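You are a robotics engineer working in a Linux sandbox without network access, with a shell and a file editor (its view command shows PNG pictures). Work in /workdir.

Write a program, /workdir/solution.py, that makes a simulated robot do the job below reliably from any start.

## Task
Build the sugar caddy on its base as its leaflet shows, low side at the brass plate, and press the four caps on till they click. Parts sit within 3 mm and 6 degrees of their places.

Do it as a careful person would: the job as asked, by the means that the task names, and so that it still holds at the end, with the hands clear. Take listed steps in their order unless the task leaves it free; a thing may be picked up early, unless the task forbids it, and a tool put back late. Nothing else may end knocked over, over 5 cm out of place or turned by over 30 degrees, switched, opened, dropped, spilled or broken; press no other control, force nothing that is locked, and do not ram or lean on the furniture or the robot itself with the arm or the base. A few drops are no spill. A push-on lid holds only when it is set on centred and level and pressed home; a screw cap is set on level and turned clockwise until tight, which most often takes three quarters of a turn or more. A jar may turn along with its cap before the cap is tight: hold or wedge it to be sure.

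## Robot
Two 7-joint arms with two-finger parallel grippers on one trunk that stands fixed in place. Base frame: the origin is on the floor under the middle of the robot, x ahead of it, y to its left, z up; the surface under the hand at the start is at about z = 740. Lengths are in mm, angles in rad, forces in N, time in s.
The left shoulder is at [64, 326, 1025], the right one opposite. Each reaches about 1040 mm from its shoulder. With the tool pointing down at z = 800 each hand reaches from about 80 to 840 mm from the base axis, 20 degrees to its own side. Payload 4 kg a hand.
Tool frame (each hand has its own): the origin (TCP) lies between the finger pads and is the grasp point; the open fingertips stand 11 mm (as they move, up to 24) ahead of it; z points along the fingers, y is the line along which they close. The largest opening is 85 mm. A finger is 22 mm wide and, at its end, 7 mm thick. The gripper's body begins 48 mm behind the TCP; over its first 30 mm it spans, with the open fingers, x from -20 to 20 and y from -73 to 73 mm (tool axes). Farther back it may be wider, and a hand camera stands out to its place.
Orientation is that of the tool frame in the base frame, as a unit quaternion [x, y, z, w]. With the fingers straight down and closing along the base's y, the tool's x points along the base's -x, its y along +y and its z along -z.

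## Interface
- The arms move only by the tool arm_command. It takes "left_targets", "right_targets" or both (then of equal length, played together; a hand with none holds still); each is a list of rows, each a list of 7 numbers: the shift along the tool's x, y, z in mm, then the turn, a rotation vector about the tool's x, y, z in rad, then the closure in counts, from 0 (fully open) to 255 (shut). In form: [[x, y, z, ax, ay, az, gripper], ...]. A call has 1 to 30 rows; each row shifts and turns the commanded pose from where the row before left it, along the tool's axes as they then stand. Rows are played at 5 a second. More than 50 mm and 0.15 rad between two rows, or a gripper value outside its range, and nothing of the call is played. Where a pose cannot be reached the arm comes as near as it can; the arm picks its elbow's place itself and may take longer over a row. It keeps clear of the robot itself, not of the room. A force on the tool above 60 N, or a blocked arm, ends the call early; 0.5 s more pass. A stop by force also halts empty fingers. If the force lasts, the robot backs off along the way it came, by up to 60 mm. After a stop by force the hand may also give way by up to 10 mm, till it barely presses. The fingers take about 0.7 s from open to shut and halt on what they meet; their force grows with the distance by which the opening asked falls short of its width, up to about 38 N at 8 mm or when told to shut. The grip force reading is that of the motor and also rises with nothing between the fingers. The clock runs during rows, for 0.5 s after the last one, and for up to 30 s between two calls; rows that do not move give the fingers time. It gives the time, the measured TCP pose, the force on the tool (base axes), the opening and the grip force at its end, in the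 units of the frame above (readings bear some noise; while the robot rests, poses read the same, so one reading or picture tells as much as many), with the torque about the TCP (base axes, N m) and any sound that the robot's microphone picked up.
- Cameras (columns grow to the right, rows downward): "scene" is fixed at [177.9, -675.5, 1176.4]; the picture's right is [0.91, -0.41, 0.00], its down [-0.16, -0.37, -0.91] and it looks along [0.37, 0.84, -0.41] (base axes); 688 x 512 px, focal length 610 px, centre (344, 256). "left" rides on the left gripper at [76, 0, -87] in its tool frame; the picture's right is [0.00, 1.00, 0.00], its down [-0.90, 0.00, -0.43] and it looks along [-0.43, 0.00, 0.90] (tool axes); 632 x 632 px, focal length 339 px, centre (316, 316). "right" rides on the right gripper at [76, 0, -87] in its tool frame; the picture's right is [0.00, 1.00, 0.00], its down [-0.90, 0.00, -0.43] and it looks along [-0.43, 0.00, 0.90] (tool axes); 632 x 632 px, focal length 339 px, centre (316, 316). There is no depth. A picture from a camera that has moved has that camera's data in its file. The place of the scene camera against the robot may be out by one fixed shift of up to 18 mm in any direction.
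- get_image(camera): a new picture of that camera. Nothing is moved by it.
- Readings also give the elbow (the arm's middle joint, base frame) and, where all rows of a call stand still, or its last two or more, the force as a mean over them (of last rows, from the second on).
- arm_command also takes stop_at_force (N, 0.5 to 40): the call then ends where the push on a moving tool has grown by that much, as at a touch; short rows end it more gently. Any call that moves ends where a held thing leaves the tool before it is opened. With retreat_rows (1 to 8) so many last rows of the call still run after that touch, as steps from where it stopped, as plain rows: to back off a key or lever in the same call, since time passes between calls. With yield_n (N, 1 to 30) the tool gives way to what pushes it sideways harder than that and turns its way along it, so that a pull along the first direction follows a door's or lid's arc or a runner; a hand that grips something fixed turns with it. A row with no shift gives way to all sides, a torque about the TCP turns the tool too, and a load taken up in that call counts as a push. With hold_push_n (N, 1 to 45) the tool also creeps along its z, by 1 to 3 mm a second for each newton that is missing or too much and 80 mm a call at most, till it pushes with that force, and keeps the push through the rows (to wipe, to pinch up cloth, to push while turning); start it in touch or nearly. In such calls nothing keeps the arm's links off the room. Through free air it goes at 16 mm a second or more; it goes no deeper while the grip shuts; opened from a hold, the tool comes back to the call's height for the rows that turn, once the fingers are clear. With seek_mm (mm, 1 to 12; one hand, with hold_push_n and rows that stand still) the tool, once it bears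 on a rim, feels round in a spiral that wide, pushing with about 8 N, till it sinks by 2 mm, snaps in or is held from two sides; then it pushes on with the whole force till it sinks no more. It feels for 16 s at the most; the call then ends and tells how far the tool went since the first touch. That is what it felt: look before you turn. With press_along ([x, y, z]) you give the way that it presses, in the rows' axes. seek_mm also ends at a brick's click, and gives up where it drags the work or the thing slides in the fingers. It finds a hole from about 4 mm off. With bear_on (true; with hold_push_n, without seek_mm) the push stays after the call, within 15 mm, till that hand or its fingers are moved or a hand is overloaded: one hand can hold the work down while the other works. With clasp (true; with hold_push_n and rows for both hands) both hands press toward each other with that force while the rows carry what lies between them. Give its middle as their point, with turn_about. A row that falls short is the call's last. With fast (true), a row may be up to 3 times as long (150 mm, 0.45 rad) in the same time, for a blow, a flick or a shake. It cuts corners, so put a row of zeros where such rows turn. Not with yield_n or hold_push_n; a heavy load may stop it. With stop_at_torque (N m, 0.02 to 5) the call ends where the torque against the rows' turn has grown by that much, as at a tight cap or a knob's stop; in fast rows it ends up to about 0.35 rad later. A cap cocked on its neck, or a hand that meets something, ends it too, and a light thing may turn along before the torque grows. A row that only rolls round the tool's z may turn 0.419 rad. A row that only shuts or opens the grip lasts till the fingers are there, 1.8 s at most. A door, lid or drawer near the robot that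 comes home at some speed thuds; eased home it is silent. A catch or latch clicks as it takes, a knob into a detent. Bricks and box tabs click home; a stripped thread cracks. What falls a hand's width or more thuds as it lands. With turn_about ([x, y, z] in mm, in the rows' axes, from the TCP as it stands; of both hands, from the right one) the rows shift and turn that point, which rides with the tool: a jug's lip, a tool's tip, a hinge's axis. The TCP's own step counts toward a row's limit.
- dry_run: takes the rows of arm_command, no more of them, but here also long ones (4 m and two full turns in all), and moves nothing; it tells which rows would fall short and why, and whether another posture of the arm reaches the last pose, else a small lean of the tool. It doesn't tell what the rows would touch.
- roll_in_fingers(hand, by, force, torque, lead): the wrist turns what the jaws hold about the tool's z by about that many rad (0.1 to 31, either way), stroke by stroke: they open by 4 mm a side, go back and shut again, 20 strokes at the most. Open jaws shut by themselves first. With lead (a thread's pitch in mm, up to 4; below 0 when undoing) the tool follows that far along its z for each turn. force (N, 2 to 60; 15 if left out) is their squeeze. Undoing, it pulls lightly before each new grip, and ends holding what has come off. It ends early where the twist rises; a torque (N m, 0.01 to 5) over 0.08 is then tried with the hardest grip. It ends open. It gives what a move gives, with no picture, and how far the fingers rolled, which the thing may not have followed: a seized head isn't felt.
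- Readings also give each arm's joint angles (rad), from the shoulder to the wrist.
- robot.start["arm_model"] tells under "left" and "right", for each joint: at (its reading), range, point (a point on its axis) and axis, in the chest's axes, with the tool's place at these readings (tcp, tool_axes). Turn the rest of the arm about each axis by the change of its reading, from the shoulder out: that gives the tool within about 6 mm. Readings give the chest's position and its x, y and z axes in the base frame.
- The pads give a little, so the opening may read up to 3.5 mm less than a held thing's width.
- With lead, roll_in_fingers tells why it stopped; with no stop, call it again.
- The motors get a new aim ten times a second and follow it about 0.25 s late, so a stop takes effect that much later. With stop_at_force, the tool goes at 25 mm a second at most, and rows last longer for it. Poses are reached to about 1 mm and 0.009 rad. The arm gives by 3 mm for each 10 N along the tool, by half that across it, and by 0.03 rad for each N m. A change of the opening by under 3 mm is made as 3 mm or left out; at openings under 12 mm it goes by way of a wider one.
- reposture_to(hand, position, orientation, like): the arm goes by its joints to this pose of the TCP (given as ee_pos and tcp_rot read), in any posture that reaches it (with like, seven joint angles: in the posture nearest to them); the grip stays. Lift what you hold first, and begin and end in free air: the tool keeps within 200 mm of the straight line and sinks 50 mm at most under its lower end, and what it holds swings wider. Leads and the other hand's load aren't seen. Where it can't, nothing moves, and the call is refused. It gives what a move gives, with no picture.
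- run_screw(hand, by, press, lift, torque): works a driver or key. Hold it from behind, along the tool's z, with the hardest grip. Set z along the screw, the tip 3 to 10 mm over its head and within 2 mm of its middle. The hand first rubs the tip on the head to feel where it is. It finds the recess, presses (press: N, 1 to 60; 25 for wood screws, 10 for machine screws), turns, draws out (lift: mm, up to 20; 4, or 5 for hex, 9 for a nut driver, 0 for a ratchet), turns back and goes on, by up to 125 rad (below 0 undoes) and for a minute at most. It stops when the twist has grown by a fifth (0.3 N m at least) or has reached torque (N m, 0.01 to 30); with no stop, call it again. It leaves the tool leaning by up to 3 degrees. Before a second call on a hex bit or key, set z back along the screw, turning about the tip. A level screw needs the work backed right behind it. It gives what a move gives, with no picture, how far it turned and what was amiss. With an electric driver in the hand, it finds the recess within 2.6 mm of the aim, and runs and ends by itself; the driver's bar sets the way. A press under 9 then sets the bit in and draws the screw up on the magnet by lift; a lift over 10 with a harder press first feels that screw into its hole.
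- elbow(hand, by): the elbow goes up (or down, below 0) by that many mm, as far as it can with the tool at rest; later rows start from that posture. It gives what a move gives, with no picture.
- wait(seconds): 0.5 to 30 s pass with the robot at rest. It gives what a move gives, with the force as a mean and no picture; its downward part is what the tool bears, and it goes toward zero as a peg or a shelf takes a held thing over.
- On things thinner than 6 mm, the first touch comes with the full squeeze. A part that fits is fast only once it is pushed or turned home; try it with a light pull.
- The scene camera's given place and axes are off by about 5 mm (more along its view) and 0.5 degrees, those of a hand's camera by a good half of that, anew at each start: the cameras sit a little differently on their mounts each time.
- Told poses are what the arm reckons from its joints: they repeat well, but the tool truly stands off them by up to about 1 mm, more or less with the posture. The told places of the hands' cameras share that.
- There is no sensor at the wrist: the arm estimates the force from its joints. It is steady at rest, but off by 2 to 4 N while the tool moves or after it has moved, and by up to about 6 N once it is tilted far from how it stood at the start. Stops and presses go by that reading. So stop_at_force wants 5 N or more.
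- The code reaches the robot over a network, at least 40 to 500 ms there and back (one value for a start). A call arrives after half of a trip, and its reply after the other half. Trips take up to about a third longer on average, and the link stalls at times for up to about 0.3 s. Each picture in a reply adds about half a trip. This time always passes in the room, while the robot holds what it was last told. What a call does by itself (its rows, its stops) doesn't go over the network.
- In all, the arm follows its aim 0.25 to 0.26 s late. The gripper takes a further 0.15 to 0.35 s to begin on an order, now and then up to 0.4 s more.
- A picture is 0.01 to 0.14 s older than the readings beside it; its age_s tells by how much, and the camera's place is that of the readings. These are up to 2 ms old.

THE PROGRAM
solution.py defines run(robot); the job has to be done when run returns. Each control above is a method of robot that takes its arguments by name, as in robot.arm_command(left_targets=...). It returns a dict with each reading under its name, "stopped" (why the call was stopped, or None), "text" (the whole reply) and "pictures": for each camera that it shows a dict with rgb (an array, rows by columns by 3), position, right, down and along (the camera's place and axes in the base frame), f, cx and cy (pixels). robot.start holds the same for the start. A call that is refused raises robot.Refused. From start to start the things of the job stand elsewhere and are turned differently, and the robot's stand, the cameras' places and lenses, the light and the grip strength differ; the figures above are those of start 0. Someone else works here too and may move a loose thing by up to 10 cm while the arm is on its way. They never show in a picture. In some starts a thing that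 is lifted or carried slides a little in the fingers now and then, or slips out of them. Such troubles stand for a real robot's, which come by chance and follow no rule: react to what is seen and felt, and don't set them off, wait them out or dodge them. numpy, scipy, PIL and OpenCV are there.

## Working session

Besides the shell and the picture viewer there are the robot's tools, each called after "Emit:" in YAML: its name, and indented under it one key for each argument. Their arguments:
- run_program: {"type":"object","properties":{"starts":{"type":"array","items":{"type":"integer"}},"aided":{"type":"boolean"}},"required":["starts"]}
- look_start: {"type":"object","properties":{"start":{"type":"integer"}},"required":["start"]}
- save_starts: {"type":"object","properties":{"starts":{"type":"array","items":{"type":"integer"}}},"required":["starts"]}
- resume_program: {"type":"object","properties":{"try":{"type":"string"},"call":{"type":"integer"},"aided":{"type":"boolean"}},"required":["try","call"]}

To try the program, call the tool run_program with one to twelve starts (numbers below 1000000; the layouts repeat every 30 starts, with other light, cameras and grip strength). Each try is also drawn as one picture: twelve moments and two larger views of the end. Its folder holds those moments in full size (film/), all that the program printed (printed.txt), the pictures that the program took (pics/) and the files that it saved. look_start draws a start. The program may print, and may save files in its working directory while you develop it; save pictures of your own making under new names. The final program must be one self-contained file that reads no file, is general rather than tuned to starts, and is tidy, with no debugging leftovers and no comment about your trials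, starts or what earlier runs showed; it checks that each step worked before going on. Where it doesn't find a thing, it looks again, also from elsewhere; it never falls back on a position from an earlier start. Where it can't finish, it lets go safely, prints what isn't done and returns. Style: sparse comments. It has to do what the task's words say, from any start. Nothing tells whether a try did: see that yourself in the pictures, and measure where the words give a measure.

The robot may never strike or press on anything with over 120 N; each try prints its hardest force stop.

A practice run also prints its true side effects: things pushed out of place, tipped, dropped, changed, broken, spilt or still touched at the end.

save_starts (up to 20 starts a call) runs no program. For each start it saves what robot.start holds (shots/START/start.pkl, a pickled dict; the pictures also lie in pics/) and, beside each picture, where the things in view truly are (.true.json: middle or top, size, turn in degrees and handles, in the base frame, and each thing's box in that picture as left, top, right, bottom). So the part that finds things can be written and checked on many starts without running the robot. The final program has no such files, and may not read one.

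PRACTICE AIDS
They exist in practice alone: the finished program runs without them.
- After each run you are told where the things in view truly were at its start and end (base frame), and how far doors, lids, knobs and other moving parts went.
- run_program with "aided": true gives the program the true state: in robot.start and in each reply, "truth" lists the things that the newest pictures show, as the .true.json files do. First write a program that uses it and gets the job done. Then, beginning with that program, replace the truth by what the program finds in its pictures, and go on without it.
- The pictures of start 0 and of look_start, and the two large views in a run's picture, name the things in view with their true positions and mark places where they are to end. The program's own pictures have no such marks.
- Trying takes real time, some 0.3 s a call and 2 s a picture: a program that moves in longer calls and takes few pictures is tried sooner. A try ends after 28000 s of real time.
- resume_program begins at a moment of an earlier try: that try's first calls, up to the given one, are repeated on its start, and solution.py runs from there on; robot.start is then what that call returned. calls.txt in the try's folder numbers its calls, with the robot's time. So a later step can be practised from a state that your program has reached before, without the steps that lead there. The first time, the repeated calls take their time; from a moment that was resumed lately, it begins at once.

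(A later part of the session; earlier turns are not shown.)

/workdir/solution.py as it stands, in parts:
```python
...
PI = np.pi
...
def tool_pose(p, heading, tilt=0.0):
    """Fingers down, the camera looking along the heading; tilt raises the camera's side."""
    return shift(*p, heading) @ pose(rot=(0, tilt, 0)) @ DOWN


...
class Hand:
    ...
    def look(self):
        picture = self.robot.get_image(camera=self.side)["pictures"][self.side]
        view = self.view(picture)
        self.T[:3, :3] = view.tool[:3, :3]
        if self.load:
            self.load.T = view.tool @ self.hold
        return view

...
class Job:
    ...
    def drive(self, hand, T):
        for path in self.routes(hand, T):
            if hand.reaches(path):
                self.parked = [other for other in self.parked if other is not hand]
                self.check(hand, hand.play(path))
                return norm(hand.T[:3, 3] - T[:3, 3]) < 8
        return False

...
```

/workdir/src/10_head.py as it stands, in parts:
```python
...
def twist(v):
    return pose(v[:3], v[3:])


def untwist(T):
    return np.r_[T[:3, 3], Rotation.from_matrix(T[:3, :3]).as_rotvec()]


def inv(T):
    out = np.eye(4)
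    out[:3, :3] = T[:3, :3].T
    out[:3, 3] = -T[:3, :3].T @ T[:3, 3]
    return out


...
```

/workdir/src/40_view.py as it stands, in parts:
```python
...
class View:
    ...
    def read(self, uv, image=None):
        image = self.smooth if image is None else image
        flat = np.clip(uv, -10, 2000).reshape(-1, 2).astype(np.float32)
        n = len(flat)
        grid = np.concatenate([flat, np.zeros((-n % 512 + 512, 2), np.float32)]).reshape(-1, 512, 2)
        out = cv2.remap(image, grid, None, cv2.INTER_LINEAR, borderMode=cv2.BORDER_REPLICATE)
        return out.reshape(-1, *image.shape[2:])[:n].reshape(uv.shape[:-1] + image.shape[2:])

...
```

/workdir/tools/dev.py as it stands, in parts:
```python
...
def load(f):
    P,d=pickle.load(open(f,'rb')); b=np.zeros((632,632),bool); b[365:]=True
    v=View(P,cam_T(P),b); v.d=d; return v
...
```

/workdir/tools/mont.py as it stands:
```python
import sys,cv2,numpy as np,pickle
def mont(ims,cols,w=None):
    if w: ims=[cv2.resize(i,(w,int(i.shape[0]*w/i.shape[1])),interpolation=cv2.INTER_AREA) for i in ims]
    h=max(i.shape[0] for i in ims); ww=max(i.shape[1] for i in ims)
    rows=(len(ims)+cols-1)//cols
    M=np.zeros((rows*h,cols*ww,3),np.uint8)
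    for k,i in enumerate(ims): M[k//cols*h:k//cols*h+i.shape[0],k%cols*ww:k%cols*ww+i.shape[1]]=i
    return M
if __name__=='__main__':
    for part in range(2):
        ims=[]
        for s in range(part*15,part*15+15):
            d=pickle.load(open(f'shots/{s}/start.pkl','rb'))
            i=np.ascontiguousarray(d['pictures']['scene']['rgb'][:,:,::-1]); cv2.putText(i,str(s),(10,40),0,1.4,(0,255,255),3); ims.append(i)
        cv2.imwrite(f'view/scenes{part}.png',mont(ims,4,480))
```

```bash
cd /workdir && cat > /tmp/t12.py <<'E'
exec(open('tools/dev.py').read())
out=pickle.load(open(sorted(glob.glob('runs/*/m.pkl'))[-1],'rb'))
C=out[0][2]; sc=np.array([1,1,1,1000,1000,1000])
for tag,net,T,p,q in out:
    C=C@twist(net); print('%5s'%tag,(untwist(inv(C)@T)*sc).round(1),(np.array(p)-T[:3,3]).round(1),q)
E
python3 /tmp/t12.py
```

```text
    s [ 0.  0.  0.  0.  0. -0.] [ 1.  -0.2  0.2] [0.67, 0.356, 0.478, 1.782, -0.19, 1.045, -1.693]
    z [0.2 0.3 0.1 0.8 0.6 6.2] [ 0.9 -0.4  0.3] [0.668, 0.358, 0.476, 1.78, -0.188, 1.047, -1.688]
    z [-0.1  0.2 -0.1  0.6  0.1  3.3] [ 0.9 -0.2  0.2] [0.668, 0.356, 0.476, 1.78, -0.188, 1.047, -1.691]
    z [ 0.1 -0.1 -0.2  0.5  2.8  3.8] [ 0.8 -0.2 -0.1] [0.668, 0.356, 0.476, 1.78, -0.188, 1.047, -1.691]
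    z [ 0.3  0.2 -0.2  2.2  2.9  0.1] [ 0.8 -0.2  0. ] [0.668, 0.356, 0.475, 1.78, -0.188, 1.045, -1.691]
    z [-0.2 -0.2  0.3  4.   6.3  2. ] [ 0.8 -0.2 -0.2] [0.668, 0.358, 0.473, 1.782, -0.188, 1.045, -1.688]
    z [-0.2  0.4  0.2  1.7  5.4  4.5] [ 0.7 -0.4 -0. ] [0.667, 0.356, 0.471, 1.782, -0.187, 1.045, -1.682]
    z [0.4 0.3 0.2 5.3 4.3 1.8] [ 0.7 -0.4  0.1] [0.667, 0.356, 0.471, 1.782, -0.187, 1.045, -1.682]
 wait [0.4 0.3 0.1 5.3 4.3 1.7] [ 0.7 -0.3 -0. ] [0.667, 0.356, 0.471, 1.782, -0.187, 1.045, -1.682]
  all [ 0.2 -0.2  0.3  6.3  5.2  1.4] [ 0.7 -0.4 -0. ] [0.668, 0.356, 0.471, 1.782, -0.187, 1.045, -1.684]
  all [-0.3 -0.2  0.3  3.4  5.   2.7] [ 1.1 -0.3 -0. ] [0.668, 0.356, 0.471, 1.784, -0.185, 1.042, -1.686]
  all [ 0.1 -0.3  0.1  1.2  2.5  3.5] [ 1.  -0.3 -0. ] [0.67, 0.354, 0.469, 1.785, -0.185, 1.042, -1.686]
  all [-0.6 -0.1 -0.3  0.6  2.6  5.9] [ 0.7 -0.4 -0.3] [0.674, 0.356, 0.469, 1.784, -0.182, 1.044, -1.691]
  all [-0.1 -0.8  0.2  2.3  5.5  3.8] [ 0.8 -0.4  0. ] [0.67, 0.36, 0.469, 1.78, -0.183, 1.049, -1.691]
  all [-0.6 -0.  -0.   0.9  1.3  0.5] [0.8 0.1 0.5] [0.668, 0.356, 0.469, 1.785, -0.185, 1.042, -1.688]
  all [-0.4  0.2 -0.   2.1  0.3  1.6] [ 0.5 -0.5  0.3] [0.67, 0.356, 0.469, 1.785, -0.183, 1.042, -1.689]
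 wait [-0.3  0.  -0.   2.9  0.4  1.8] [ 0.8 -0.3 -0.1] [0.668, 0.358, 0.469, 1.784, -0.183, 1.042, -1.689]
   z2 [-0.1  0.1  0.1  2.5  0.6  1.7] [ 0.9 -0.3 -0.1] [0.668, 0.358, 0.468, 1.784, -0.183, 1.04, -1.689]
   z2 [ 0.   0.2  0.7  2.2  0.5 -0. ] [ 0.9 -0.1 -0. ] [0.667, 0.358, 0.468, 1.785, -0.183, 1.038, -1.691]
   z2 [-0.5 -0.2  1.1  3.3  7.5  0.1] [ 0.9 -0.4  0.2] [0.674, 0.361, 0.468, 1.78, -0.176, 1.044, -1.702]
   z2 [-0.3 -0.1  1.3  2.2  1.4  1.3] [ 0.8 -0.5  0.1] [0.668, 0.36, 0.466, 1.785, -0.182, 1.038, -1.696]
   z2 [-0.1 -0.1  1.2  5.1  3.3 -2.5] [ 0.9 -0.4 -0. ] [0.667, 0.358, 0.466, 1.785, -0.182, 1.038, -1.696]
   z2 [-0.9 -0.1  1.   2.3  4.4  2.5] [ 0.8 -0.1 -0.1] [0.67, 0.354, 0.464, 1.789, -0.175, 1.033, -1.7]
   z2 [-0.3  0.4  1.1  3.   5.1  4.2] [ 0.6 -0.4 -0. ] [0.668, 0.356, 0.464, 1.789, -0.176, 1.033, -1.698]
 wait [-0.2  0.4  1.   2.9  5.1  4.4] [ 0.6 -0.3 -0.2] [0.668, 0.356, 0.464, 1.789, -0.176, 1.033, -1.696]
   up [-0.   0.3  1.1  3.2  5.2  4.3] [ 0.6 -0.4 -0.3] [0.667, 0.356, 0.463, 1.789, -0.175, 1.033, -1.696]
   up [-0.3  0.4  1.2  3.2  5.2  4.3] [ 0.6 -0.3 -0.4] [0.667, 0.358, 0.461, 1.789, -0.175, 1.033, -1.698]
   up [-0.2  0.3  0.7  4.3  7.8 -2. ] [ 0.7 -0.6 -0.4] [0.667, 0.356, 0.463, 1.787, -0.175, 1.037, -1.707]
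   up [-0.2 -0.   1.2  2.   7.4  0.8] [ 0.7 -0.5 -0.2] [0.667, 0.356, 0.463, 1.787, -0.175, 1.035, -1.707]
   up [-0.5 -0.5  0.9  1.   2.7 -0.5] [ 1.  -0.6 -0.1] [0.658, 0.354, 0.459, 1.789, -0.182, 1.037, -1.696]
   up [-0.7 -0.1  1.3 -1.9  3.7 -4.1] [ 0.7 -0.4 -0.1] [0.658, 0.354, 0.459, 1.787, -0.182, 1.038, -1.698]
   up [-0.5  0.   1.1 -0.5  4.5  0.9] [ 0.9 -0.5 -0.3] [0.656, 0.354, 0.456, 1.785, -0.18, 1.037, -1.689]
 wait [-0.6  0.   1.  -0.5  4.6  1. ] [ 0.9 -0.2 -0.4] [0.656, 0.354, 0.456, 1.785, -0.18, 1.038, -1.689]
```

```bash
cd /workdir && cat > /tmp/t12.py <<'E'
exec(open('tools/dev.py').read())
out=pickle.load(open(sorted(glob.glob('runs/*/m.pkl'))[-1],'rb'))
P=out[0][2]; sc=np.array([1,1,1,1000,1000,1000])
for tag,net,T,p,q in out[1:]:
    print('%5s'%tag,(net*sc).round(1),(untwist(inv(P)@T)*sc).round(1)); P=T
E
python3 /tmp/t12.py; cat runs/010_start4/calls.txt | tail -8
```

```text
    z [ 0.  0. -0.  0. -0. -0.] [0.2 0.3 0.1 0.8 0.6 6.2]
    z [ 0. -0.  0. -0.  0.  0.] [-0.2 -0.1 -0.2 -0.2 -0.4 -2.8]
    z [-0.2  0.3 -0.2 -0.4 -2.9 -0.8] [-0.   0.1 -0.3 -0.5 -0.2 -0.3]
    z [-0.4 -0.3  0.3 -1.8 -0.1  3.8] [-0.2 -0.   0.3 -0.1 -0.   0.1]
    z [ 0.6  0.3  0.  -1.8 -2.7  3.8] [ 0.1 -0.1  0.6  0.1  0.7  5.6]
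    z [ 0.  -0.5  0.1  2.2  0.9  3.3] [ 0.1  0.2 -0.  -0.1 -0.   5.9]
    z [-0.6  0.  -0.  -3.5  1.1  2.8] [ 0.  -0.1  0.   0.1  0.1  0. ]
 wait [0. 0. 0. 0. 0. 0.] [-0.   0.  -0.1 -0.  -0.  -0.1]
  all [ 0. -0.  0.  0.  0.  0.] [-0.2 -0.5  0.2  1.   0.9 -0.3]
  all [-0.  0.  0.  0. -0.  0.] [-0.5 -0.  -0.  -2.9 -0.2  1.3]
  all [-0.4 -0.5  0.4  2.9  3.  -0.2] [ 0.  -0.6  0.2  0.7  0.5  0.7]
  all [-0.3 -0.6  0.2  1.8  2.7 -1.7] [-1.  -0.3 -0.2  1.2  2.8  0.6]
  all [-0.3  0.2  0.4  3.7 -2.8 -0.1] [ 0.2 -0.5  0.8  5.4  0.  -2.2]
  all [ 0.5 -0.1  0.1 -3.8  1.4  3.4] [-0.   0.6 -0.1 -5.2 -2.7  0. ]
  all [ 0.4  0.5  0.2 -2.   2.1 -2.3] [ 0.6  0.7  0.2 -0.8  1.1 -1.3]
 wait [0. 0. 0. 0. 0. 0.] [ 0.1 -0.2  0.   0.7  0.1  0.3]
   z2 [ 0. -0.  0. -0. -0. -0.] [ 0.1  0.1  0.1 -0.4  0.2 -0.1]
   z2 [ 0. -0. -0. -0. -0. -0.] [ 0.2  0.1  0.6 -0.3 -0.1 -1.7]
   z2 [-0.5  0.2 -0.1  1.8  1.2 -0.6] [-1.  -0.2  0.3  3.   8.3 -0.4]
   z2 [ 0.4  0.2  0.4 -1.3  0.3 -2.4] [ 0.6  0.2  0.6 -2.4 -5.8 -1.2]
   z2 [ 0.6 -0.3 -0.3 -3.4 -1.9  2.1] [ 0.8 -0.2 -0.4 -0.5  0.  -1.7]
   z2 [ 0.2 -0.4 -0.1 -0.6  1.3 -0.4] [-0.6 -0.4 -0.3 -3.5  2.4  4.6]
   z2 [ 0.1  0.4  0.3 -1.1 -0.4 -1.1] [ 0.7  0.9  0.3 -0.3  0.2  0.7]
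 wait [0. 0. 0. 0. 0. 0.] [ 0.1  0.  -0.1 -0.1  0.1  0.1]
   up [-0. -0. -0. -0. -0.  0.] [ 0.2 -0.1  0.1  0.3  0.1 -0. ]
   up [0. 0. 0. 0. 0. 0.] [-0.3  0.1  0.1  0.   0.  -0. ]
   up [ 0.2  0.  -0.5 -0.1 -2.3 -2.9] [ 0.3 -0.1 -1.   1.   0.3 -9.2]
   up [ 0.   0.3 -0.2  2.2  0.2 -2.8] [-0.   0.   0.2 -0.1 -0.2 -0. ]
   up [ 0.6 -0.1 -0.2  2.8 -3.   1.9] [ 0.3 -0.6 -0.5  1.8 -7.7  0.6]
   up [-0.4 -0.1 -0.3  2.7 -0.9  3.8] [-0.6  0.3  0.  -0.1  0.1  0.2]
   up [ 0.2  0.2  0.  -1.5 -0.8  3.5] [ 0.3  0.4 -0.1 -0.1 -0.   8.5]
 wait [0. 0. 0. 0. 0. 0.] [-0.1  0.  -0.1 -0.1  0.1  0.1]
62 56.9 s arm_command
63 57.1 s get_image
64 58.8 s arm_command
65 59.0 s get_image
66 60.7 s arm_command
67 60.9 s get_image
68 63.1 s wait
69 63.3 s get_image
```

```bash
cd /workdir && cat runs/007_start1/printed.txt | head -60; cat src/[0-8]*.py > solution.py; cat >> solution.py <<'E'
import pickle
def note(*a): pass
def run(robot):
    job=Job(robot); h=job.hands[0]; job.parked=[job.hands[1]]
    job.drive(h,tool_pose((450,200,950),-PI/2,0.0))
    out=[]
    def cmd(rows):
        return robot.arm_command(left_targets=[[*map(float,r),0] for r in rows])
    def rec(tag,net,r):
        v=h.look(); out.append((tag,net,v.tool,r['left_ee_pos'],r['left_joint angles']))
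    rec('s',np.zeros(6),robot.wait(seconds=0.5))
    I=np.eye(6)
    tests=[('rz0',5,.0015,0,0,9),('rz1',5,.0015,.03,1,9),('rz3',5,.0015,.06,3,9),('rzB',5,.0015,.14,1,7),('ry1',4,.0015,.03,1,9),('ryB',4,.0015,.12,2,7),('x1',0,.25,4,1,8),('xB',0,.25,20,2,6)]
    for tag,ax,step,k,n,cnt in tests:
        for i in range(cnt):
            net=I[ax]*step
            rows=[net+I[ax]*k]+[-I[ax]*k/n]*n if n else [net]
            rec(tag,net,cmd(rows))
    pickle.dump(out,open('m.pkl','wb'))
E
```

```text
right go [ 450 -350 1050] err [-0.3  0.5  0.1] [0. 0. 0.] None F [-1.8, 0.3, 1.4] t 2.0 []
left go [480 200 900] err [ 0.  -0.3 -0.4] [ 0.004  0.002 -0.005] None F [-0.6, 1.8, 1.1] t 4.9 []
exc1 [-0.6  0.6 -0.4] [ 0  0  0  3  0 -2  0]
exc1 [-0.1  0.6  0.1] [-1  0  0  2  2  0  0]
exc1 [-0.2  0.3 -0.5] [-3  0 -1  3 -2 -4  0]
exc1 [-0.1  0.1 -0.3] [ 2  2  0 -2  3  2 -6]
exc1 [-0.2 -0.5 -0.9] [-5  0 -3  2 -4 -2  1]
exc3 [ 0.3 -0.2  0.2] [-5 -1 -3  0 -2  0 -4]
exc3 [ 0.3 -0.1  0.1] [-5 -1 -5  2  0 -2  0]
exc3 [-0.2 -0.1 -0.2] [-1 -1 -3  3  5 -4 -6]
exc3 [ 0.2 -0.2  0.2] [-3 -3 -5  5  2 -7 -4]
exc3 [ 0.   0.8 -0.1] [-3  0 -3  0  3  0 -9]
rnd [-0.2 -0.3 -0.3] [-3 -1 -7  3  3 -5 -4]
  same [-0.7 -0.3 -0.4] [-3 -3 -7  5  3 -7 -4]
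rnd [ 0.2 -0.1 -0.3] [-7  0 -7 -2  2  0 -7]
  same [-0.5  0.1 -0.5] [-7  0 -8  0  3  0 -2]
rnd [-0.4 -0.1 -0.5] [-7 -1 -8  2  3 -4 -4]
  same [ 0.1  0.5 -0.7] [-5  0 -7  0  5  0 -6]
rnd [ 0.2 -0.3  0.3] [-3  0 -7 -4  7  3 -9]
  same [-0.2  0.3 -0.1] [-5 -1 -7  2  7 -4 -9]
x+.25 [-0.4  0.2 -0.4] [-5 -1 -7  3  5 -5 -9]
x+.25 [-0.4  0.2 -0.4] [-5 -1 -7  3  5 -5 -9]
x+.25 [-0.3  0.2 -0.4] [-5 -1 -7  3  5 -5 -9]
x+.25 [-0.3  0.2 -0.4] [-5 -1 -7  3  5 -5 -9]
x+.25 [-0.4  0.2 -0.4] [-5 -1 -7  3  5 -5 -9]
x+.25 [-0.9  1.3 -0.6] [-5 -3 -7  5  7 -5 -7]
x+.25 [-0.7  1.2 -0.4] [-5 -3 -7  5  7 -5 -7]
x+.25 [-0.8  1.2 -0.4] [-5 -3 -7  5  7 -5 -7]
x+.25 [-0.8  1.2 -0.4] [-5 -3 -7  5  7 -5 -7]
x+.25 [-0.8  1.2 -0.4] [-5 -3 -7  5  7 -5 -7]
x+.25 [-0.8  1.2 -0.4] [-5 -3 -7  5  7 -5 -7]
x+.25 [-1.2  2.5 -0.4] [-7 -5 -7  8  7 -7 -6]
x-.25 [-1.1  2.3 -0.3] [-7 -5 -7  7  7 -7 -6]
x-.25 [-0.7  1.3 -0.2] [-5 -3 -7  5  7 -5 -7]
x-.25 [-0.8  1.4 -0.4] [-5 -3 -7  5  7 -5 -7]
x-.25 [-0.8  1.4 -0.3] [-5 -3 -7  5  7 -5 -7]
x-.25 [-0.8  1.4 -0.3] [-5 -3 -7  5  7 -5 -7]
x-.25 [-0.8  1.4 -0.3] [-5 -3 -7  5  7 -5 -7]
x-.25 [-0.4  0.5 -0.3] [-5 -1 -7  3  5 -5 -9]
x-.25 [-0.5  0.5 -0.5] [-5 -1 -7  3  5 -5 -9]
yaw+.002 [-0.5  0.5 -0.4] [-5 -1 -7  3  5 -5 -9]
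yaw+.002 [-0.5  0.5 -0.4] [-5 -1 -7  3  5 -5 -9]
yaw+.002 [-0.5  0.5 -0.5] [-7 -1 -8  3  7 -5  0]
yaw+.002 [-0.5  0.5 -0.4] [-5 -3 -8  3  7 -5  0]
yaw+.002 [-0.5  0.5 -0.4] [-5 -1 -8  3  7 -5  0]
yaw+.002 [-0.5  0.5 -0.4] [-5 -1 -8  3  7 -5  0]
yaw+.002 [-0.5  0.5 -0.5] [ -7  -3 -12   3   9  -5   7]
yaw+.002 [-0.5  0.5 -0.4] [ -7  -3 -12   3   9  -5   7]
yaw-.002 [-0.5  0.5 -0.4] [ -7  -3 -12   3   9  -5   7]
yaw-.002 [-0.5  0.5 -0.4] [ -7  -3 -12   3   9  -5   7]
yaw-.002 [-0.5  0.5 -0.4] [-5 -3 -8  3  7 -5  0]
yaw-.002 [-0.5  0.5 -0.5] [-5 -1 -8  3  7 -5  0]
yaw-.002 [-0.5  0.5 -0.4] [-5 -3 -8  3  7 -5  0]
yaw-.002 [-0.5  0.5 -0.4] [-5 -3 -8  3  7 -5  0]
yaw-.002 [-0.5  0.5 -0.3] [-5 -1 -7  3  5 -5 -9]
yaw-.002 [-0.5  0.5 -0.5] [-5 -1 -7  3  7 -5 -9]
z+2 [-0.7  0.5 -2.5] [ -5   2  -8   7   3 -11  -7]
z+2 [-0.6  0.4 -4.7] [ -7   4 -10   8   2 -16  -4]
z+2 [-0.7  0.5 -6.6] [ -8   7 -12  12  -2 -21  -2]
z+2 [-0.7  0.5 -8.7] [-10  11 -14  15  -4 -26   0]
```

Emit:
run_program:
  starts: [4]

```text
start 4: the program ran to its end; ended at 99 s after 133 calls; force stops 0; side effects: none; picture: runs/011_start4/film.png
truly, at the start (base frame, mm): caddy base middle [487.0, 98.0, 750.0], turned -86.0 degrees; short post middle [324.0, 159.0, 776.0], turned 162.0 degrees; short post middle [294.0, 4.0, 776.0], turned -115.0 degrees; tall post middle [383.0, -101.0, 792.0], turned 75.0 degrees; tall post middle [344.0, -343.0, 792.0], turned 111.0 degrees; low front board middle [455.0, 412.0, 775.0], turned 0.0 degrees; tall back board middle [455.0, 316.0, 791.0], turned 0.0 degrees; long divider middle [455.0, 364.0, 777.0], turned 0.0 degrees; long divider middle [455.0, 268.0, 777.0], turned 0.0 degrees; sloped end board middle [510.0, -168.0, 790.0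], turned 0.0 degrees; sloped end board middle [510.0, -264.0, 790.0], turned 0.0 degrees; sloped divider middle [510.0, -216.0, 791.0], turned 0.0 degrees; sloped divider middle [510.0, -312.0, 791.0], turned 0.0 degrees; brass post cap middle [286.0, -82.0, 747.0], turned 5.0 degrees; brass post cap middle [288.0, -254.0, 747.0], turned -85.0 degrees; brass post cap middle [456.0, -94.0, 747.0], turned -59.0 degrees
truly, at the end (base frame, mm): caddy base middle [487.0, 98.0, 750.0], turned -86.0 degrees; short post middle [324.0, 159.0, 776.0], turned 162.0 degrees; short post middle [294.0, 4.0, 776.0], turned -115.0 degrees; tall post middle [383.0, -101.0, 792.0], turned 75.0 degrees; tall post middle [344.0, -343.0, 792.0], turned 111.0 degrees; low front board middle [455.0, 412.0, 775.0], turned 0.0 degrees; tall back board middle [455.0, 316.0, 791.0], turned 0.0 degrees; long divider middle [455.0, 364.0, 777.0], turned 0.0 degrees; long divider middle [455.0, 268.0, 777.0], turned 0.0 degrees; sloped end board middle [510.0, -168.0, 790.0], turned 0.0 degrees; sloped end board middle [510.0, -264.0, 790.0], turned 0.0 degrees; sloped divider middle [510.0, -216.0, 791.0], turned 0.0 degrees; sloped divider middle [510.0, -312.0, 791.0], turned 0.0 degrees; brass post cap middle [286.0, -82.0, 747.0], turned 5.0 degrees; brass post cap middle [288.0, -254.0, 747.0], turned -85.0 degrees; brass post cap middle [456.0, -94.0, 747.0], turned -59.0 degrees
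```

```bash
cd /workdir && cat > /tmp/t12.py <<'E'
exec(open('tools/dev.py').read())
out=pickle.load(open(sorted(glob.glob('runs/*/m.pkl'))[-1],'rb'))
P=C=out[0][2]; sc=np.array([1,1,1,1000,1000,1000])
f=lambda v:' '.join('%5.1f'%x for x in v)
for tag,net,T,p,q in out[1:]:
    C=C@twist(net); print('%4s'%tag,f(untwist(inv(P)@T)*sc),'|',f(untwist(inv(C)@T)*sc)); P=T
E
python3 /tmp/t12.py
```

```text
 rz0  -0.0   0.0  -0.0  -0.0  -0.1   0.0 |  -0.0   0.0  -0.0  -0.1  -0.1  -1.5
 rz0   0.0   0.0   0.0  -0.0  -0.0  -0.0 |  -0.0   0.0  -0.0  -0.1  -0.1  -3.0
 rz0   0.0   0.0   0.0  -0.0  -0.0  -0.0 |  -0.0   0.0  -0.0  -0.1  -0.1  -4.5
 rz0   0.2   0.2   0.1  -0.7  -0.0   8.9 |   0.2   0.2   0.1  -0.8  -0.1   2.9
 rz0   0.0  -0.0   0.0   0.0   0.0  -0.1 |   0.2   0.2   0.1  -0.7  -0.1   1.3
 rz0   0.0  -0.0   0.0   0.0   0.0   0.0 |   0.2   0.2   0.1  -0.7  -0.1  -0.1
 rz0   0.0   0.0  -0.0  -0.0  -0.0  -0.0 |   0.2   0.2   0.1  -0.7  -0.1  -1.7
 rz0   0.0   0.0   0.0   0.0  -0.0  -0.0 |   0.2   0.2   0.1  -0.7  -0.1  -3.2
 rz0  -0.1  -0.3  -0.2   0.6   0.0   8.6 |   0.1  -0.1  -0.1  -0.1  -0.1   4.0
 rz1  -0.1  -0.1   0.0   0.2   0.0   0.7 |   0.0  -0.2  -0.1   0.1  -0.0   3.2
 rz1   0.0  -0.1   0.2   0.6   0.3  -1.9 |   0.0  -0.3   0.1   0.7   0.2  -0.3
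 rz1  -0.1   0.0   0.2   0.6   0.5   4.5 |  -0.1  -0.3   0.4   1.3   0.8   2.8
 rz1   0.0  -0.0   0.2   0.4   0.2   0.8 |  -0.1  -0.3   0.6   1.7   1.0   2.1
 rz1  -0.7   0.2  -0.3   1.1   0.3  -0.2 |  -0.8  -0.1   0.3   2.8   1.3   0.4
 rz1   0.2  -0.1   0.1   0.4   0.3   2.0 |  -0.5  -0.1   0.4   3.1   1.6   1.0
 rz1  -0.1   0.0  -0.1  -0.4  -0.5   2.7 |  -0.7  -0.1   0.3   2.8   1.1   2.2
 rz1   0.1  -0.1   0.1   0.3  -0.0   0.3 |  -0.6  -0.2   0.4   3.1   1.1   1.0
 rz1   0.0  -0.0   0.1   0.4   0.1   0.2 |  -0.6  -0.2   0.5   3.5   1.2  -0.3
 rz3   0.4   0.0  -0.9   0.1   0.3  -2.0 |  -0.1  -0.2  -0.4   3.6   1.5  -3.8
 rz3   0.1   0.3   1.1   0.1  -0.0   1.3 |  -0.0   0.1   0.7   3.6   1.4  -4.1
 rz3  -0.2   0.4  -0.1  -0.6  -0.5   1.5 |  -0.3   0.6   0.6   3.0   0.9  -4.0
 rz3   0.1  -0.3  -0.8   0.0  -0.2   2.0 |  -0.2   0.3  -0.2   3.0   0.6  -3.5
 rz3   0.2  -0.0   0.3   0.6   0.2   7.5 |   0.0   0.3   0.1   3.7   0.8   2.4
 rz3  -0.0  -0.1   0.0   0.2   0.0  -1.6 |   0.0   0.2   0.1   3.9   0.9  -0.6
 rz3   0.0   0.1  -0.1  -0.0   0.0   1.4 |   0.1   0.3  -0.0   3.9   0.9  -0.8
 rz3   0.1   0.0   0.0  -0.0   0.1   1.2 |   0.2   0.3  -0.0   3.9   0.9  -1.1
 rz3   0.0   0.0  -0.1  -0.0   0.0   1.1 |   0.2   0.3  -0.1   3.8   0.9  -1.5
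 rzB  -0.1  -0.0  -0.2   0.5   0.8   5.2 |   0.0   0.3  -0.4   4.3   1.7   2.3
 rzB  -0.2  -0.5  -0.0  -0.1   0.8  -2.9 |  -0.1  -0.2  -0.4   4.2   2.6  -2.1
 rzB  -0.8   0.4   1.0  -0.0  -0.2   2.1 |  -0.9   0.2   0.6   4.2   2.4  -1.5
 rzB   0.8  -0.1  -1.0   0.2   0.6  -0.2 |  -0.0   0.0  -0.4   4.4   3.0  -3.2
 rzB  -0.3  -0.1   0.2   0.2   0.4   3.6 |  -0.3  -0.0  -0.1   4.6   3.4  -1.1
 rzB  -0.3  -0.0   0.3   0.7   0.3   2.1 |  -0.6  -0.0   0.2   5.3   3.7  -0.5
 rzB   0.4   0.5   0.0   1.3   0.4   4.2 |  -0.2   0.4   0.2   6.6   4.1   2.2
 ry1   0.3   0.0   0.0  -7.6   3.1  -7.4 |   0.1   0.4   0.3  -1.1   5.7  -5.2
 ry1  -0.3  -0.0  -0.7  -1.1  -2.1   1.8 |  -0.2   0.4  -0.4  -2.1   2.2  -3.4
 ry1  -0.0  -0.2   0.3   2.2   2.1   0.7 |  -0.2   0.2  -0.1   0.1   2.7  -2.7
 ry1   0.2   0.3   0.2   1.7   2.8   1.6 |  -0.0   0.5   0.1   1.8   4.0  -1.1
 ry1  -0.3  -0.8   0.2  -0.4  -1.0   1.8 |  -0.3  -0.3   0.3   1.3   1.5   0.8
 ry1   0.2   0.4  -0.3   2.0   3.4  -6.9 |  -0.1   0.1  -0.0   3.4   3.4  -6.2
 ry1   0.3  -0.1  -0.1  -0.4  -0.7   3.6 |   0.1   0.0  -0.2   3.0   1.3  -2.6
 ry1   0.0   0.2   0.8  -5.2   4.9   1.0 |   0.1   0.2   0.6  -2.2   4.6  -1.5
 ry1  -0.3   0.1  -0.3   0.2   0.8   1.0 |  -0.2   0.3   0.2  -1.9   3.9  -0.5
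 ryB   0.3  -0.9   0.0   3.9   4.6   1.0 |   0.1  -0.6   0.3   2.0   6.9   0.5
 ryB  -0.3   0.8   0.1  -0.7  -2.8  -0.5 |  -0.2   0.2   0.4   1.3   2.6   0.0
 ryB  -0.2   0.1   0.1  -2.3   3.4  -0.6 |  -0.4   0.3   0.4  -1.0   4.6  -0.5
 ryB   0.4  -0.0  -0.3   1.5   1.2  -0.2 |  -0.0   0.2   0.1   0.5   4.2  -0.7
 ryB   0.2  -0.3  -0.4   1.8   1.7  -0.5 |   0.1  -0.1  -0.3   2.3   4.5  -1.2
 ryB  -0.3   0.1   0.1   1.2  -6.0  -0.5 |  -0.2   0.0  -0.1   3.5  -3.0  -1.8
 ryB   0.0  -0.1  -0.3  -3.4   5.1   0.1 |  -0.2  -0.0  -0.4   0.1   0.5  -1.6
  x1   0.5  -0.6   0.6   0.4   0.8   0.2 |   0.1  -0.6   0.1   0.5   1.3  -1.5
  x1   0.1   0.3  -0.2  -0.3  -0.5  -0.0 |  -0.1  -0.3  -0.1   0.2   0.8  -1.5
  x1   0.1   0.7   0.0   0.1   0.4  -0.1 |  -0.2   0.4  -0.1   0.3   1.2  -1.5
  x1  -0.3  -0.1   0.1  -0.0   0.0   0.1 |  -0.8   0.3   0.0   0.3   1.2  -1.5
  x1   0.2  -0.4   0.2  -0.0  -0.1  -0.2 |  -0.9  -0.1   0.2   0.3   1.1  -1.6
  x1   0.0   0.0   0.2   0.0   0.1  -0.0 |  -1.1  -0.1   0.4   0.3   1.2  -1.7
  x1   0.5   0.1  -0.3  -0.2  -0.2   0.1 |  -0.9  -0.0   0.1   0.1   1.0  -1.6
  x1   0.5   0.1   0.2   0.2  -0.0  -0.2 |  -0.6   0.1   0.3   0.3   1.0  -1.8
  xB   0.1  -0.5   0.1   0.2   0.4   0.2 |  -0.8  -0.5   0.5   0.5   1.4  -1.5
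  xB   0.3   0.5   0.0   0.0  -0.0   0.0 |  -0.7   0.0   0.5   0.5   1.4  -1.5
  xB  -0.1   0.4  -0.2  -0.0  -0.0   0.2 |  -1.0   0.4   0.3   0.5   1.3  -1.3
  xB  -0.0  -0.5   0.1   0.1   0.1  -0.0 |  -1.3  -0.1   0.4   0.6   1.4  -1.3
  xB   1.0  -0.5   0.0   0.0   0.1  -0.0 |  -0.6  -0.7   0.4   0.6   1.5  -1.4
  xB  -0.5   1.0  -0.4  -0.3  -0.1   0.3 |  -1.3   0.4  -0.0   0.3   1.4  -1.1
```

```bash
cd /workdir && cat src/[0-8]*.py > solution.py; cat >> solution.py <<'E'
import pickle
def note(*a): pass
def run(robot):
    job=Job(robot); h=job.hands[0]; job.parked=[job.hands[1]]
    job.drive(h,tool_pose((450,200,980),-PI/2-0.7,0.4))
    out=[]; rng=np.random.default_rng(2)
    def cmd(rows,**k):
        return robot.arm_command(left_targets=[[*map(float,r),0] for r in rows],**k)
    def rec(tag,net,r):
        v=h.look(); out.append((tag,net,v.tool,r['left_ee_pos'],r['left_joint angles']))
    rec('s',np.zeros(6),robot.wait(seconds=0.5))
    I=np.eye(6)
    for i in range(8): rec('y0',I[1]*.3,cmd([I[1]*.3]))
    for tag,k,n,m in (('y',I[1]*2.4,2,I[1]),('xyz',np.array([2.4,2.4,2.4,0,0,0]),2,I[0]+I[1]),('rz',I[5]*.02,2,I[5]*.006)):
        for i in range(9):
            net=m*rng.uniform(-.5,.5,6)
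            rec(tag,net,cmd([net-k*n]+[k]*n))
    d=np.r_[-h.T[2,:3],0,0,0]
    for i in range(5): rec('d',d*4.8,cmd([d*2.4]*2))
    for i in range(5): rec('dF',d*4.8,cmd([d*2.4]*2,stop_at_force=7))
    for i in range(3): rec('d1',d*4,cmd([d]*4,stop_at_force=7))
    pickle.dump(out,open('m.pkl','wb'))
E
cat > /tmp/t12.py <<'E'
exec(open('tools/dev.py').read())
out=pickle.load(open(sorted(glob.glob('runs/*/m.pkl'))[-1],'rb'))
P=C=out[0][2]; sc=np.array([1,1,1,1000,1000,1000]); pp=np.array(out[0][3])
f=lambda v:' '.join('%5.1f'%x for x in v)
for tag,net,T,p,q in out[1:]:
    C=C@twist(net); print('%4s'%tag,f((net*sc)[[0,1,5]]),'| step err',f((untwist(inv(P)@T)-net)*sc),'| read',f(P[:3,:3].T@(p-pp)-net[:3]),'| tot',f(untwist(inv(C)@T)*sc)); P=T; pp=np.array(p)
E
```

```text
(no output)
```

Emit:
run_program:
  starts: [4]

```text
start 4: the program ran to its end; ended at 78 s after 101 calls; force stops 0; side effects: none; picture: runs/012_start4/film.png
truly, at the start (base frame, mm): caddy base middle [487.0, 98.0, 750.0], turned -86.0 degrees; short post middle [324.0, 159.0, 776.0], turned 162.0 degrees; short post middle [294.0, 4.0, 776.0], turned -115.0 degrees; tall post middle [383.0, -101.0, 792.0], turned 75.0 degrees; tall post middle [344.0, -343.0, 792.0], turned 111.0 degrees; low front board middle [455.0, 412.0, 775.0], turned 0.0 degrees; tall back board middle [455.0, 316.0, 791.0], turned 0.0 degrees; long divider middle [455.0, 364.0, 777.0], turned 0.0 degrees; long divider middle [455.0, 268.0, 777.0], turned 0.0 degrees; sloped end board middle [510.0, -168.0, 790.0], turned 0.0 degrees; sloped end board middle [510.0, -264.0, 790.0], turned 0.0 degrees; sloped divider middle [510.0, -216.0, 791.0], turned 0.0 degrees; sloped divider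 middle [510.0, -312.0, 791.0], turned 0.0 degrees; brass post cap middle [286.0, -82.0, 747.0], turned 5.0 degrees; brass post cap middle [288.0, -254.0, 747.0], turned -85.0 degrees; brass post cap middle [456.0, -94.0, 747.0], turned -59.0 degrees
truly, at the end (base frame, mm): caddy base middle [487.0, 98.0, 750.0], turned -86.0 degrees; short post middle [324.0, 159.0, 776.0], turned 162.0 degrees; short post middle [294.0, 4.0, 776.0], turned -115.0 degrees; tall post middle [383.0, -101.0, 792.0], turned 75.0 degrees; tall post middle [344.0, -343.0, 792.0], turned 111.0 degrees; low front board middle [455.0, 412.0, 775.0], turned 0.0 degrees; tall back board middle [455.0, 316.0, 791.0], turned 0.0 degrees; long divider middle [455.0, 364.0, 777.0], turned 0.0 degrees; long divider middle [455.0, 268.0, 777.0], turned 0.0 degrees; sloped end board middle [510.0, -168.0, 790.0], turned 0.0 degrees; sloped end board middle [510.0, -264.0, 790.0], turned 0.0 degrees; sloped divider middle [510.0, -216.0, 791.0], turned 0.0 degrees; sloped divider middle [510.0, -312.0, 791.0], turned 0.0 degrees; brass post cap middle [286.0, -82.0, 747.0], turned 5.0 degrees; brass post cap middle [288.0, -254.0, 747.0], turned -85.0 degrees; brass post cap middle [456.0, -94.0, 747.0], turned -59.0 degrees
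```

```bash
cd /workdir && python3 /tmp/t12.py
```

```text
  y0   0.0   0.3   0.0 | step err   0.0  -0.3  -0.0   0.0  -0.0   0.0 | read  -0.0  -0.3   0.1 | tot   0.0  -0.3  -0.0   0.0  -0.0   0.0
  y0   0.0   0.3   0.0 | step err  -0.6   0.9  -0.2  -0.1   0.3   0.2 | read  -0.5   0.7  -0.1 | tot  -0.6   0.6  -0.2  -0.0   0.3   0.2
  y0   0.0   0.3   0.0 | step err   0.0  -0.3  -0.1  -0.3  -0.0  -0.1 | read   0.1  -0.4  -0.1 | tot  -0.6   0.3  -0.3  -0.3   0.3   0.1
  y0   0.0   0.3   0.0 | step err  -0.0  -0.3   0.1   0.1   0.0   0.0 | read  -0.0  -0.3   0.1 | tot  -0.6   0.0  -0.2  -0.2   0.3   0.1
  y0   0.0   0.3   0.0 | step err  -0.5   0.4  -0.1   0.2  -0.3   0.0 | read  -0.2   0.6  -0.3 | tot  -1.0   0.5  -0.3   0.0   0.0   0.2
  y0   0.0   0.3   0.0 | step err   0.0  -0.3   0.0  -0.1   0.1  -0.0 | read  -0.0  -0.3   0.1 | tot  -1.0   0.2  -0.3  -0.1   0.1   0.1
  y0   0.0   0.3   0.0 | step err   0.0  -0.3   0.0   0.0   0.0  -0.1 | read   0.0  -0.3  -0.1 | tot  -1.0  -0.1  -0.3  -0.0   0.1   0.0
  y0   0.0   0.3   0.0 | step err   1.0   0.1   0.5  -0.0  -0.2   0.3 | read   0.7   0.1   0.5 | tot  -0.0  -0.0   0.2  -0.1  -0.1   0.4
   y  -0.0  -0.2   0.0 | step err  -0.7   0.7  -0.2   0.5   0.6  -0.1 | read  -0.7   0.6   0.0 | tot  -0.7   0.7   0.1   0.4   0.5   0.3
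   y  -0.0  -0.4  -0.0 | step err   0.2  -0.2  -0.4  -0.3  -0.1  -0.0 | read   0.6  -0.6  -0.2 | tot  -0.5   0.4  -0.4   0.1   0.5   0.3
   y  -0.0   0.2   0.0 | step err  -0.2   0.0   0.6   0.4  -0.2  -0.4 | read  -0.4   0.5   0.7 | tot  -0.7   0.5   0.2   0.4   0.3  -0.1
   y  -0.0  -0.3   0.0 | step err  -0.1   0.3   0.2  -0.0  -0.1   0.0 | read  -0.0   0.0  -0.2 | tot  -0.7   0.8   0.4   0.4   0.2  -0.1
   y  -0.0   0.4  -0.0 | step err   0.2  -0.7  -0.4  -0.3   0.1   0.1 | read   0.2  -0.8  -0.1 | tot  -0.6   0.1   0.0   0.2   0.3   0.0
   y  -0.0   0.4  -0.0 | step err  -0.4   0.0   0.6   0.2   0.0   0.1 | read  -0.5   0.0   0.7 | tot  -1.0   0.1   0.6   0.3   0.3   0.1
   y   0.0   0.1   0.0 | step err   0.1   0.3  -0.4  -0.2  -0.0   0.0 | read   0.0   0.2  -0.6 | tot  -0.9   0.4   0.2   0.1   0.3   0.2
   y   0.0  -0.0  -0.0 | step err   0.5   0.0  -0.2   0.2  -0.1  -0.2 | read   0.6   0.5  -0.3 | tot  -0.4   0.4  -0.0   0.3   0.2  -0.1
   y  -0.0  -0.5   0.0 | step err  -0.8   0.1   0.2  -0.0   0.1   0.1 | read  -0.9  -0.1   0.2 | tot  -1.2   0.5   0.2   0.3   0.3   0.1
 xyz  -0.1   0.5  -0.0 | step err   0.3  -0.5  -0.4   0.4  -0.1   0.0 | read   0.3  -0.4  -0.3 | tot  -0.9   0.0  -0.2   0.7   0.2   0.1
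 xyz  -0.3  -0.3   0.0 | step err   0.4   0.7   0.5  -0.2  -0.4  -0.0 | read   0.5   0.8   0.5 | tot  -0.5   0.7   0.3   0.5  -0.2   0.1
 xyz  -0.4  -0.0   0.0 | step err   0.3  -0.5  -0.2   0.1   0.5  -0.0 | read   0.0  -0.5  -0.6 | tot  -0.2   0.2   0.0   0.6   0.3   0.0
 xyz   0.3   0.1  -0.0 | step err  -0.3  -0.0   0.4   0.2   0.0   0.1 | read  -0.3  -0.1   0.4 | tot  -0.5   0.2   0.4   0.8   0.4   0.2
 xyz   0.2   0.1   0.0 | step err   0.4  -0.1  -0.2  -0.2  -0.0  -0.2 | read   0.4   0.1  -0.2 | tot  -0.1   0.1   0.2   0.6   0.3   0.0
 xyz  -0.5  -0.2  -0.0 | step err  -0.1   0.4   0.2  -0.0   0.0   0.1 | read  -0.1   0.4  -0.0 | tot  -0.3   0.5   0.4   0.6   0.3   0.1
 xyz   0.5  -0.1  -0.0 | step err  -0.1  -0.1  -0.3   0.1   0.0   0.0 | read  -0.1  -0.2  -0.1 | tot  -0.3   0.4   0.2   0.7   0.4   0.1
 xyz   0.0  -0.5  -0.0 | step err  -0.3   0.1   0.4  -0.0  -0.0  -0.0 | read   0.0   0.2   0.7 | tot  -0.6   0.5   0.6   0.6   0.4   0.1
 xyz   0.1  -0.2  -0.0 | step err   0.1  -0.1  -0.6  -0.0  -0.4  -0.1 | read   0.0  -0.1  -0.5 | tot  -0.5   0.5   0.0   0.6  -0.0   0.0
  rz   0.0   0.0   1.0 | step err   0.2   0.1  -0.4   2.2  -7.4   2.9 | read   0.1   0.1  -0.5 | tot  -0.2   0.6  -0.4   2.8  -7.5   2.9
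  rz   0.0   0.0   0.7 | step err  -0.3   0.3   0.2   0.3   4.3   2.3 | read   0.4   0.1   0.4 | tot  -0.5   0.9  -0.2   3.1  -3.2   5.2
  rz  -0.0  -0.0   1.8 | step err   0.1   0.2   0.6   1.6  -0.7  -3.7 | read  -0.1   0.1   0.1 | tot  -0.4   1.1   0.3   4.7  -3.9   1.6
  rz   0.0   0.0   0.6 | step err   0.2  -0.7  -0.4  -2.9  -1.9   0.5 | read   0.1  -0.4  -0.3 | tot  -0.2   0.4  -0.1   1.8  -5.8   2.0
  rz   0.0  -0.0  -1.8 | step err   0.1   0.0   0.2   1.5   6.5  -1.1 | read   0.1   0.2   0.1 | tot  -0.1   0.4   0.1   3.4   0.7   1.0
  rz   0.0  -0.0   1.0 | step err  -0.1   0.1   0.1   0.1  -0.0  -1.6 | read  -0.0   0.1   0.1 | tot  -0.2   0.5   0.2   3.5   0.7  -0.7
  rz  -0.0  -0.0   2.8 | step err  -0.0  -0.1   0.2  -4.0  -0.8   2.8 | read  -0.1  -0.1   0.2 | tot  -0.2   0.5   0.3  -0.5  -0.1   2.2
  rz   0.0  -0.0  -2.5 | step err   0.1   0.1  -0.3   7.7   2.4  -1.8 | read   0.0   0.0   0.0 | tot  -0.1   0.6   0.0   7.2   2.3   0.4
  rz  -0.0   0.0  -1.6 | step err  -0.5   0.2   0.5  -2.1  -1.8  -0.2 | read  -0.7   0.3   0.3 | tot  -0.6   0.9   0.5   5.0   0.5   0.2
   d  -1.9  -0.0   0.0 | step err   0.4  -0.1  -1.0  -0.1  -0.5   0.1 | read   0.3  -0.1  -0.8 | tot  -0.2   0.7  -0.4   4.9   0.0   0.2
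   d  -1.9  -0.0   0.0 | step err  -0.0  -0.1  -0.0  -0.1   0.2   0.1 | read   0.3   0.2  -0.2 | tot  -0.3   0.6  -0.4   4.8   0.2   0.3
   d  -1.9  -0.0   0.0 | step err  -0.1  -0.0   0.2   0.3   0.0  -0.2 | read  -0.2  -0.5   0.4 | tot  -0.4   0.6  -0.2   5.1   0.3   0.0
   d  -1.9  -0.0   0.0 | step err   0.2  -0.3   0.4  -0.4  -0.2   0.1 | read   0.2  -0.3   0.1 | tot  -0.1   0.3   0.2   4.7   0.0   0.1
   d  -1.9  -0.0   0.0 | step err  -0.2   0.0  -0.4   0.2   0.3   0.1 | read  -0.1   0.3  -0.5 | tot  -0.3   0.2  -0.2   4.9   0.3   0.3
  dF  -1.9  -0.0   0.0 | step err   0.2   0.2   0.2  -0.1  -0.1   0.1 | read   0.3   0.1   0.2 | tot  -0.1   0.4  -0.0   4.8   0.3   0.4
  dF  -1.9  -0.0   0.0 | step err  -0.0  -0.0  -0.0   0.4  -0.3   0.1 | read  -0.2   0.1   0.0 | tot  -0.1   0.3  -0.1   5.2  -0.1   0.5
  dF  -1.9  -0.0   0.0 | step err  -0.1  -0.0  -0.1   0.2   0.3  -0.0 | read  -0.0  -0.4   0.1 | tot  -0.2   0.3  -0.2   5.4   0.2   0.4
  dF  -1.9  -0.0   0.0 | step err   0.1  -0.0  -0.5  -0.7  -0.1  -0.2 | read   0.1   0.3  -0.6 | tot  -0.1   0.3  -0.7   4.7   0.1   0.2
  dF  -1.9  -0.0   0.0 | step err   0.1  -0.0   0.5   0.5  -0.0   0.1 | read   0.1  -0.1   0.2 | tot   0.0   0.2  -0.2   5.2   0.1   0.3
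  d1  -1.6  -0.0   0.0 | step err   0.4  -0.2  -0.2  -0.3   0.1  -0.2 | read  -0.0  -0.4   0.1 | tot   0.5  -0.0  -0.4   4.9   0.2   0.1
  d1  -1.6  -0.0   0.0 | step err   0.1  -0.1   0.3   0.2   0.1   0.1 | read   0.2  -0.2   0.1 | tot   0.6  -0.1  -0.2   5.1   0.3   0.2
  d1  -1.6  -0.0   0.0 | step err  -0.3   0.3  -0.1  -0.1   0.1   0.1 | read   0.2   0.3  -0.1 | tot   0.3   0.1  -0.3   5.0   0.4   0.3
```

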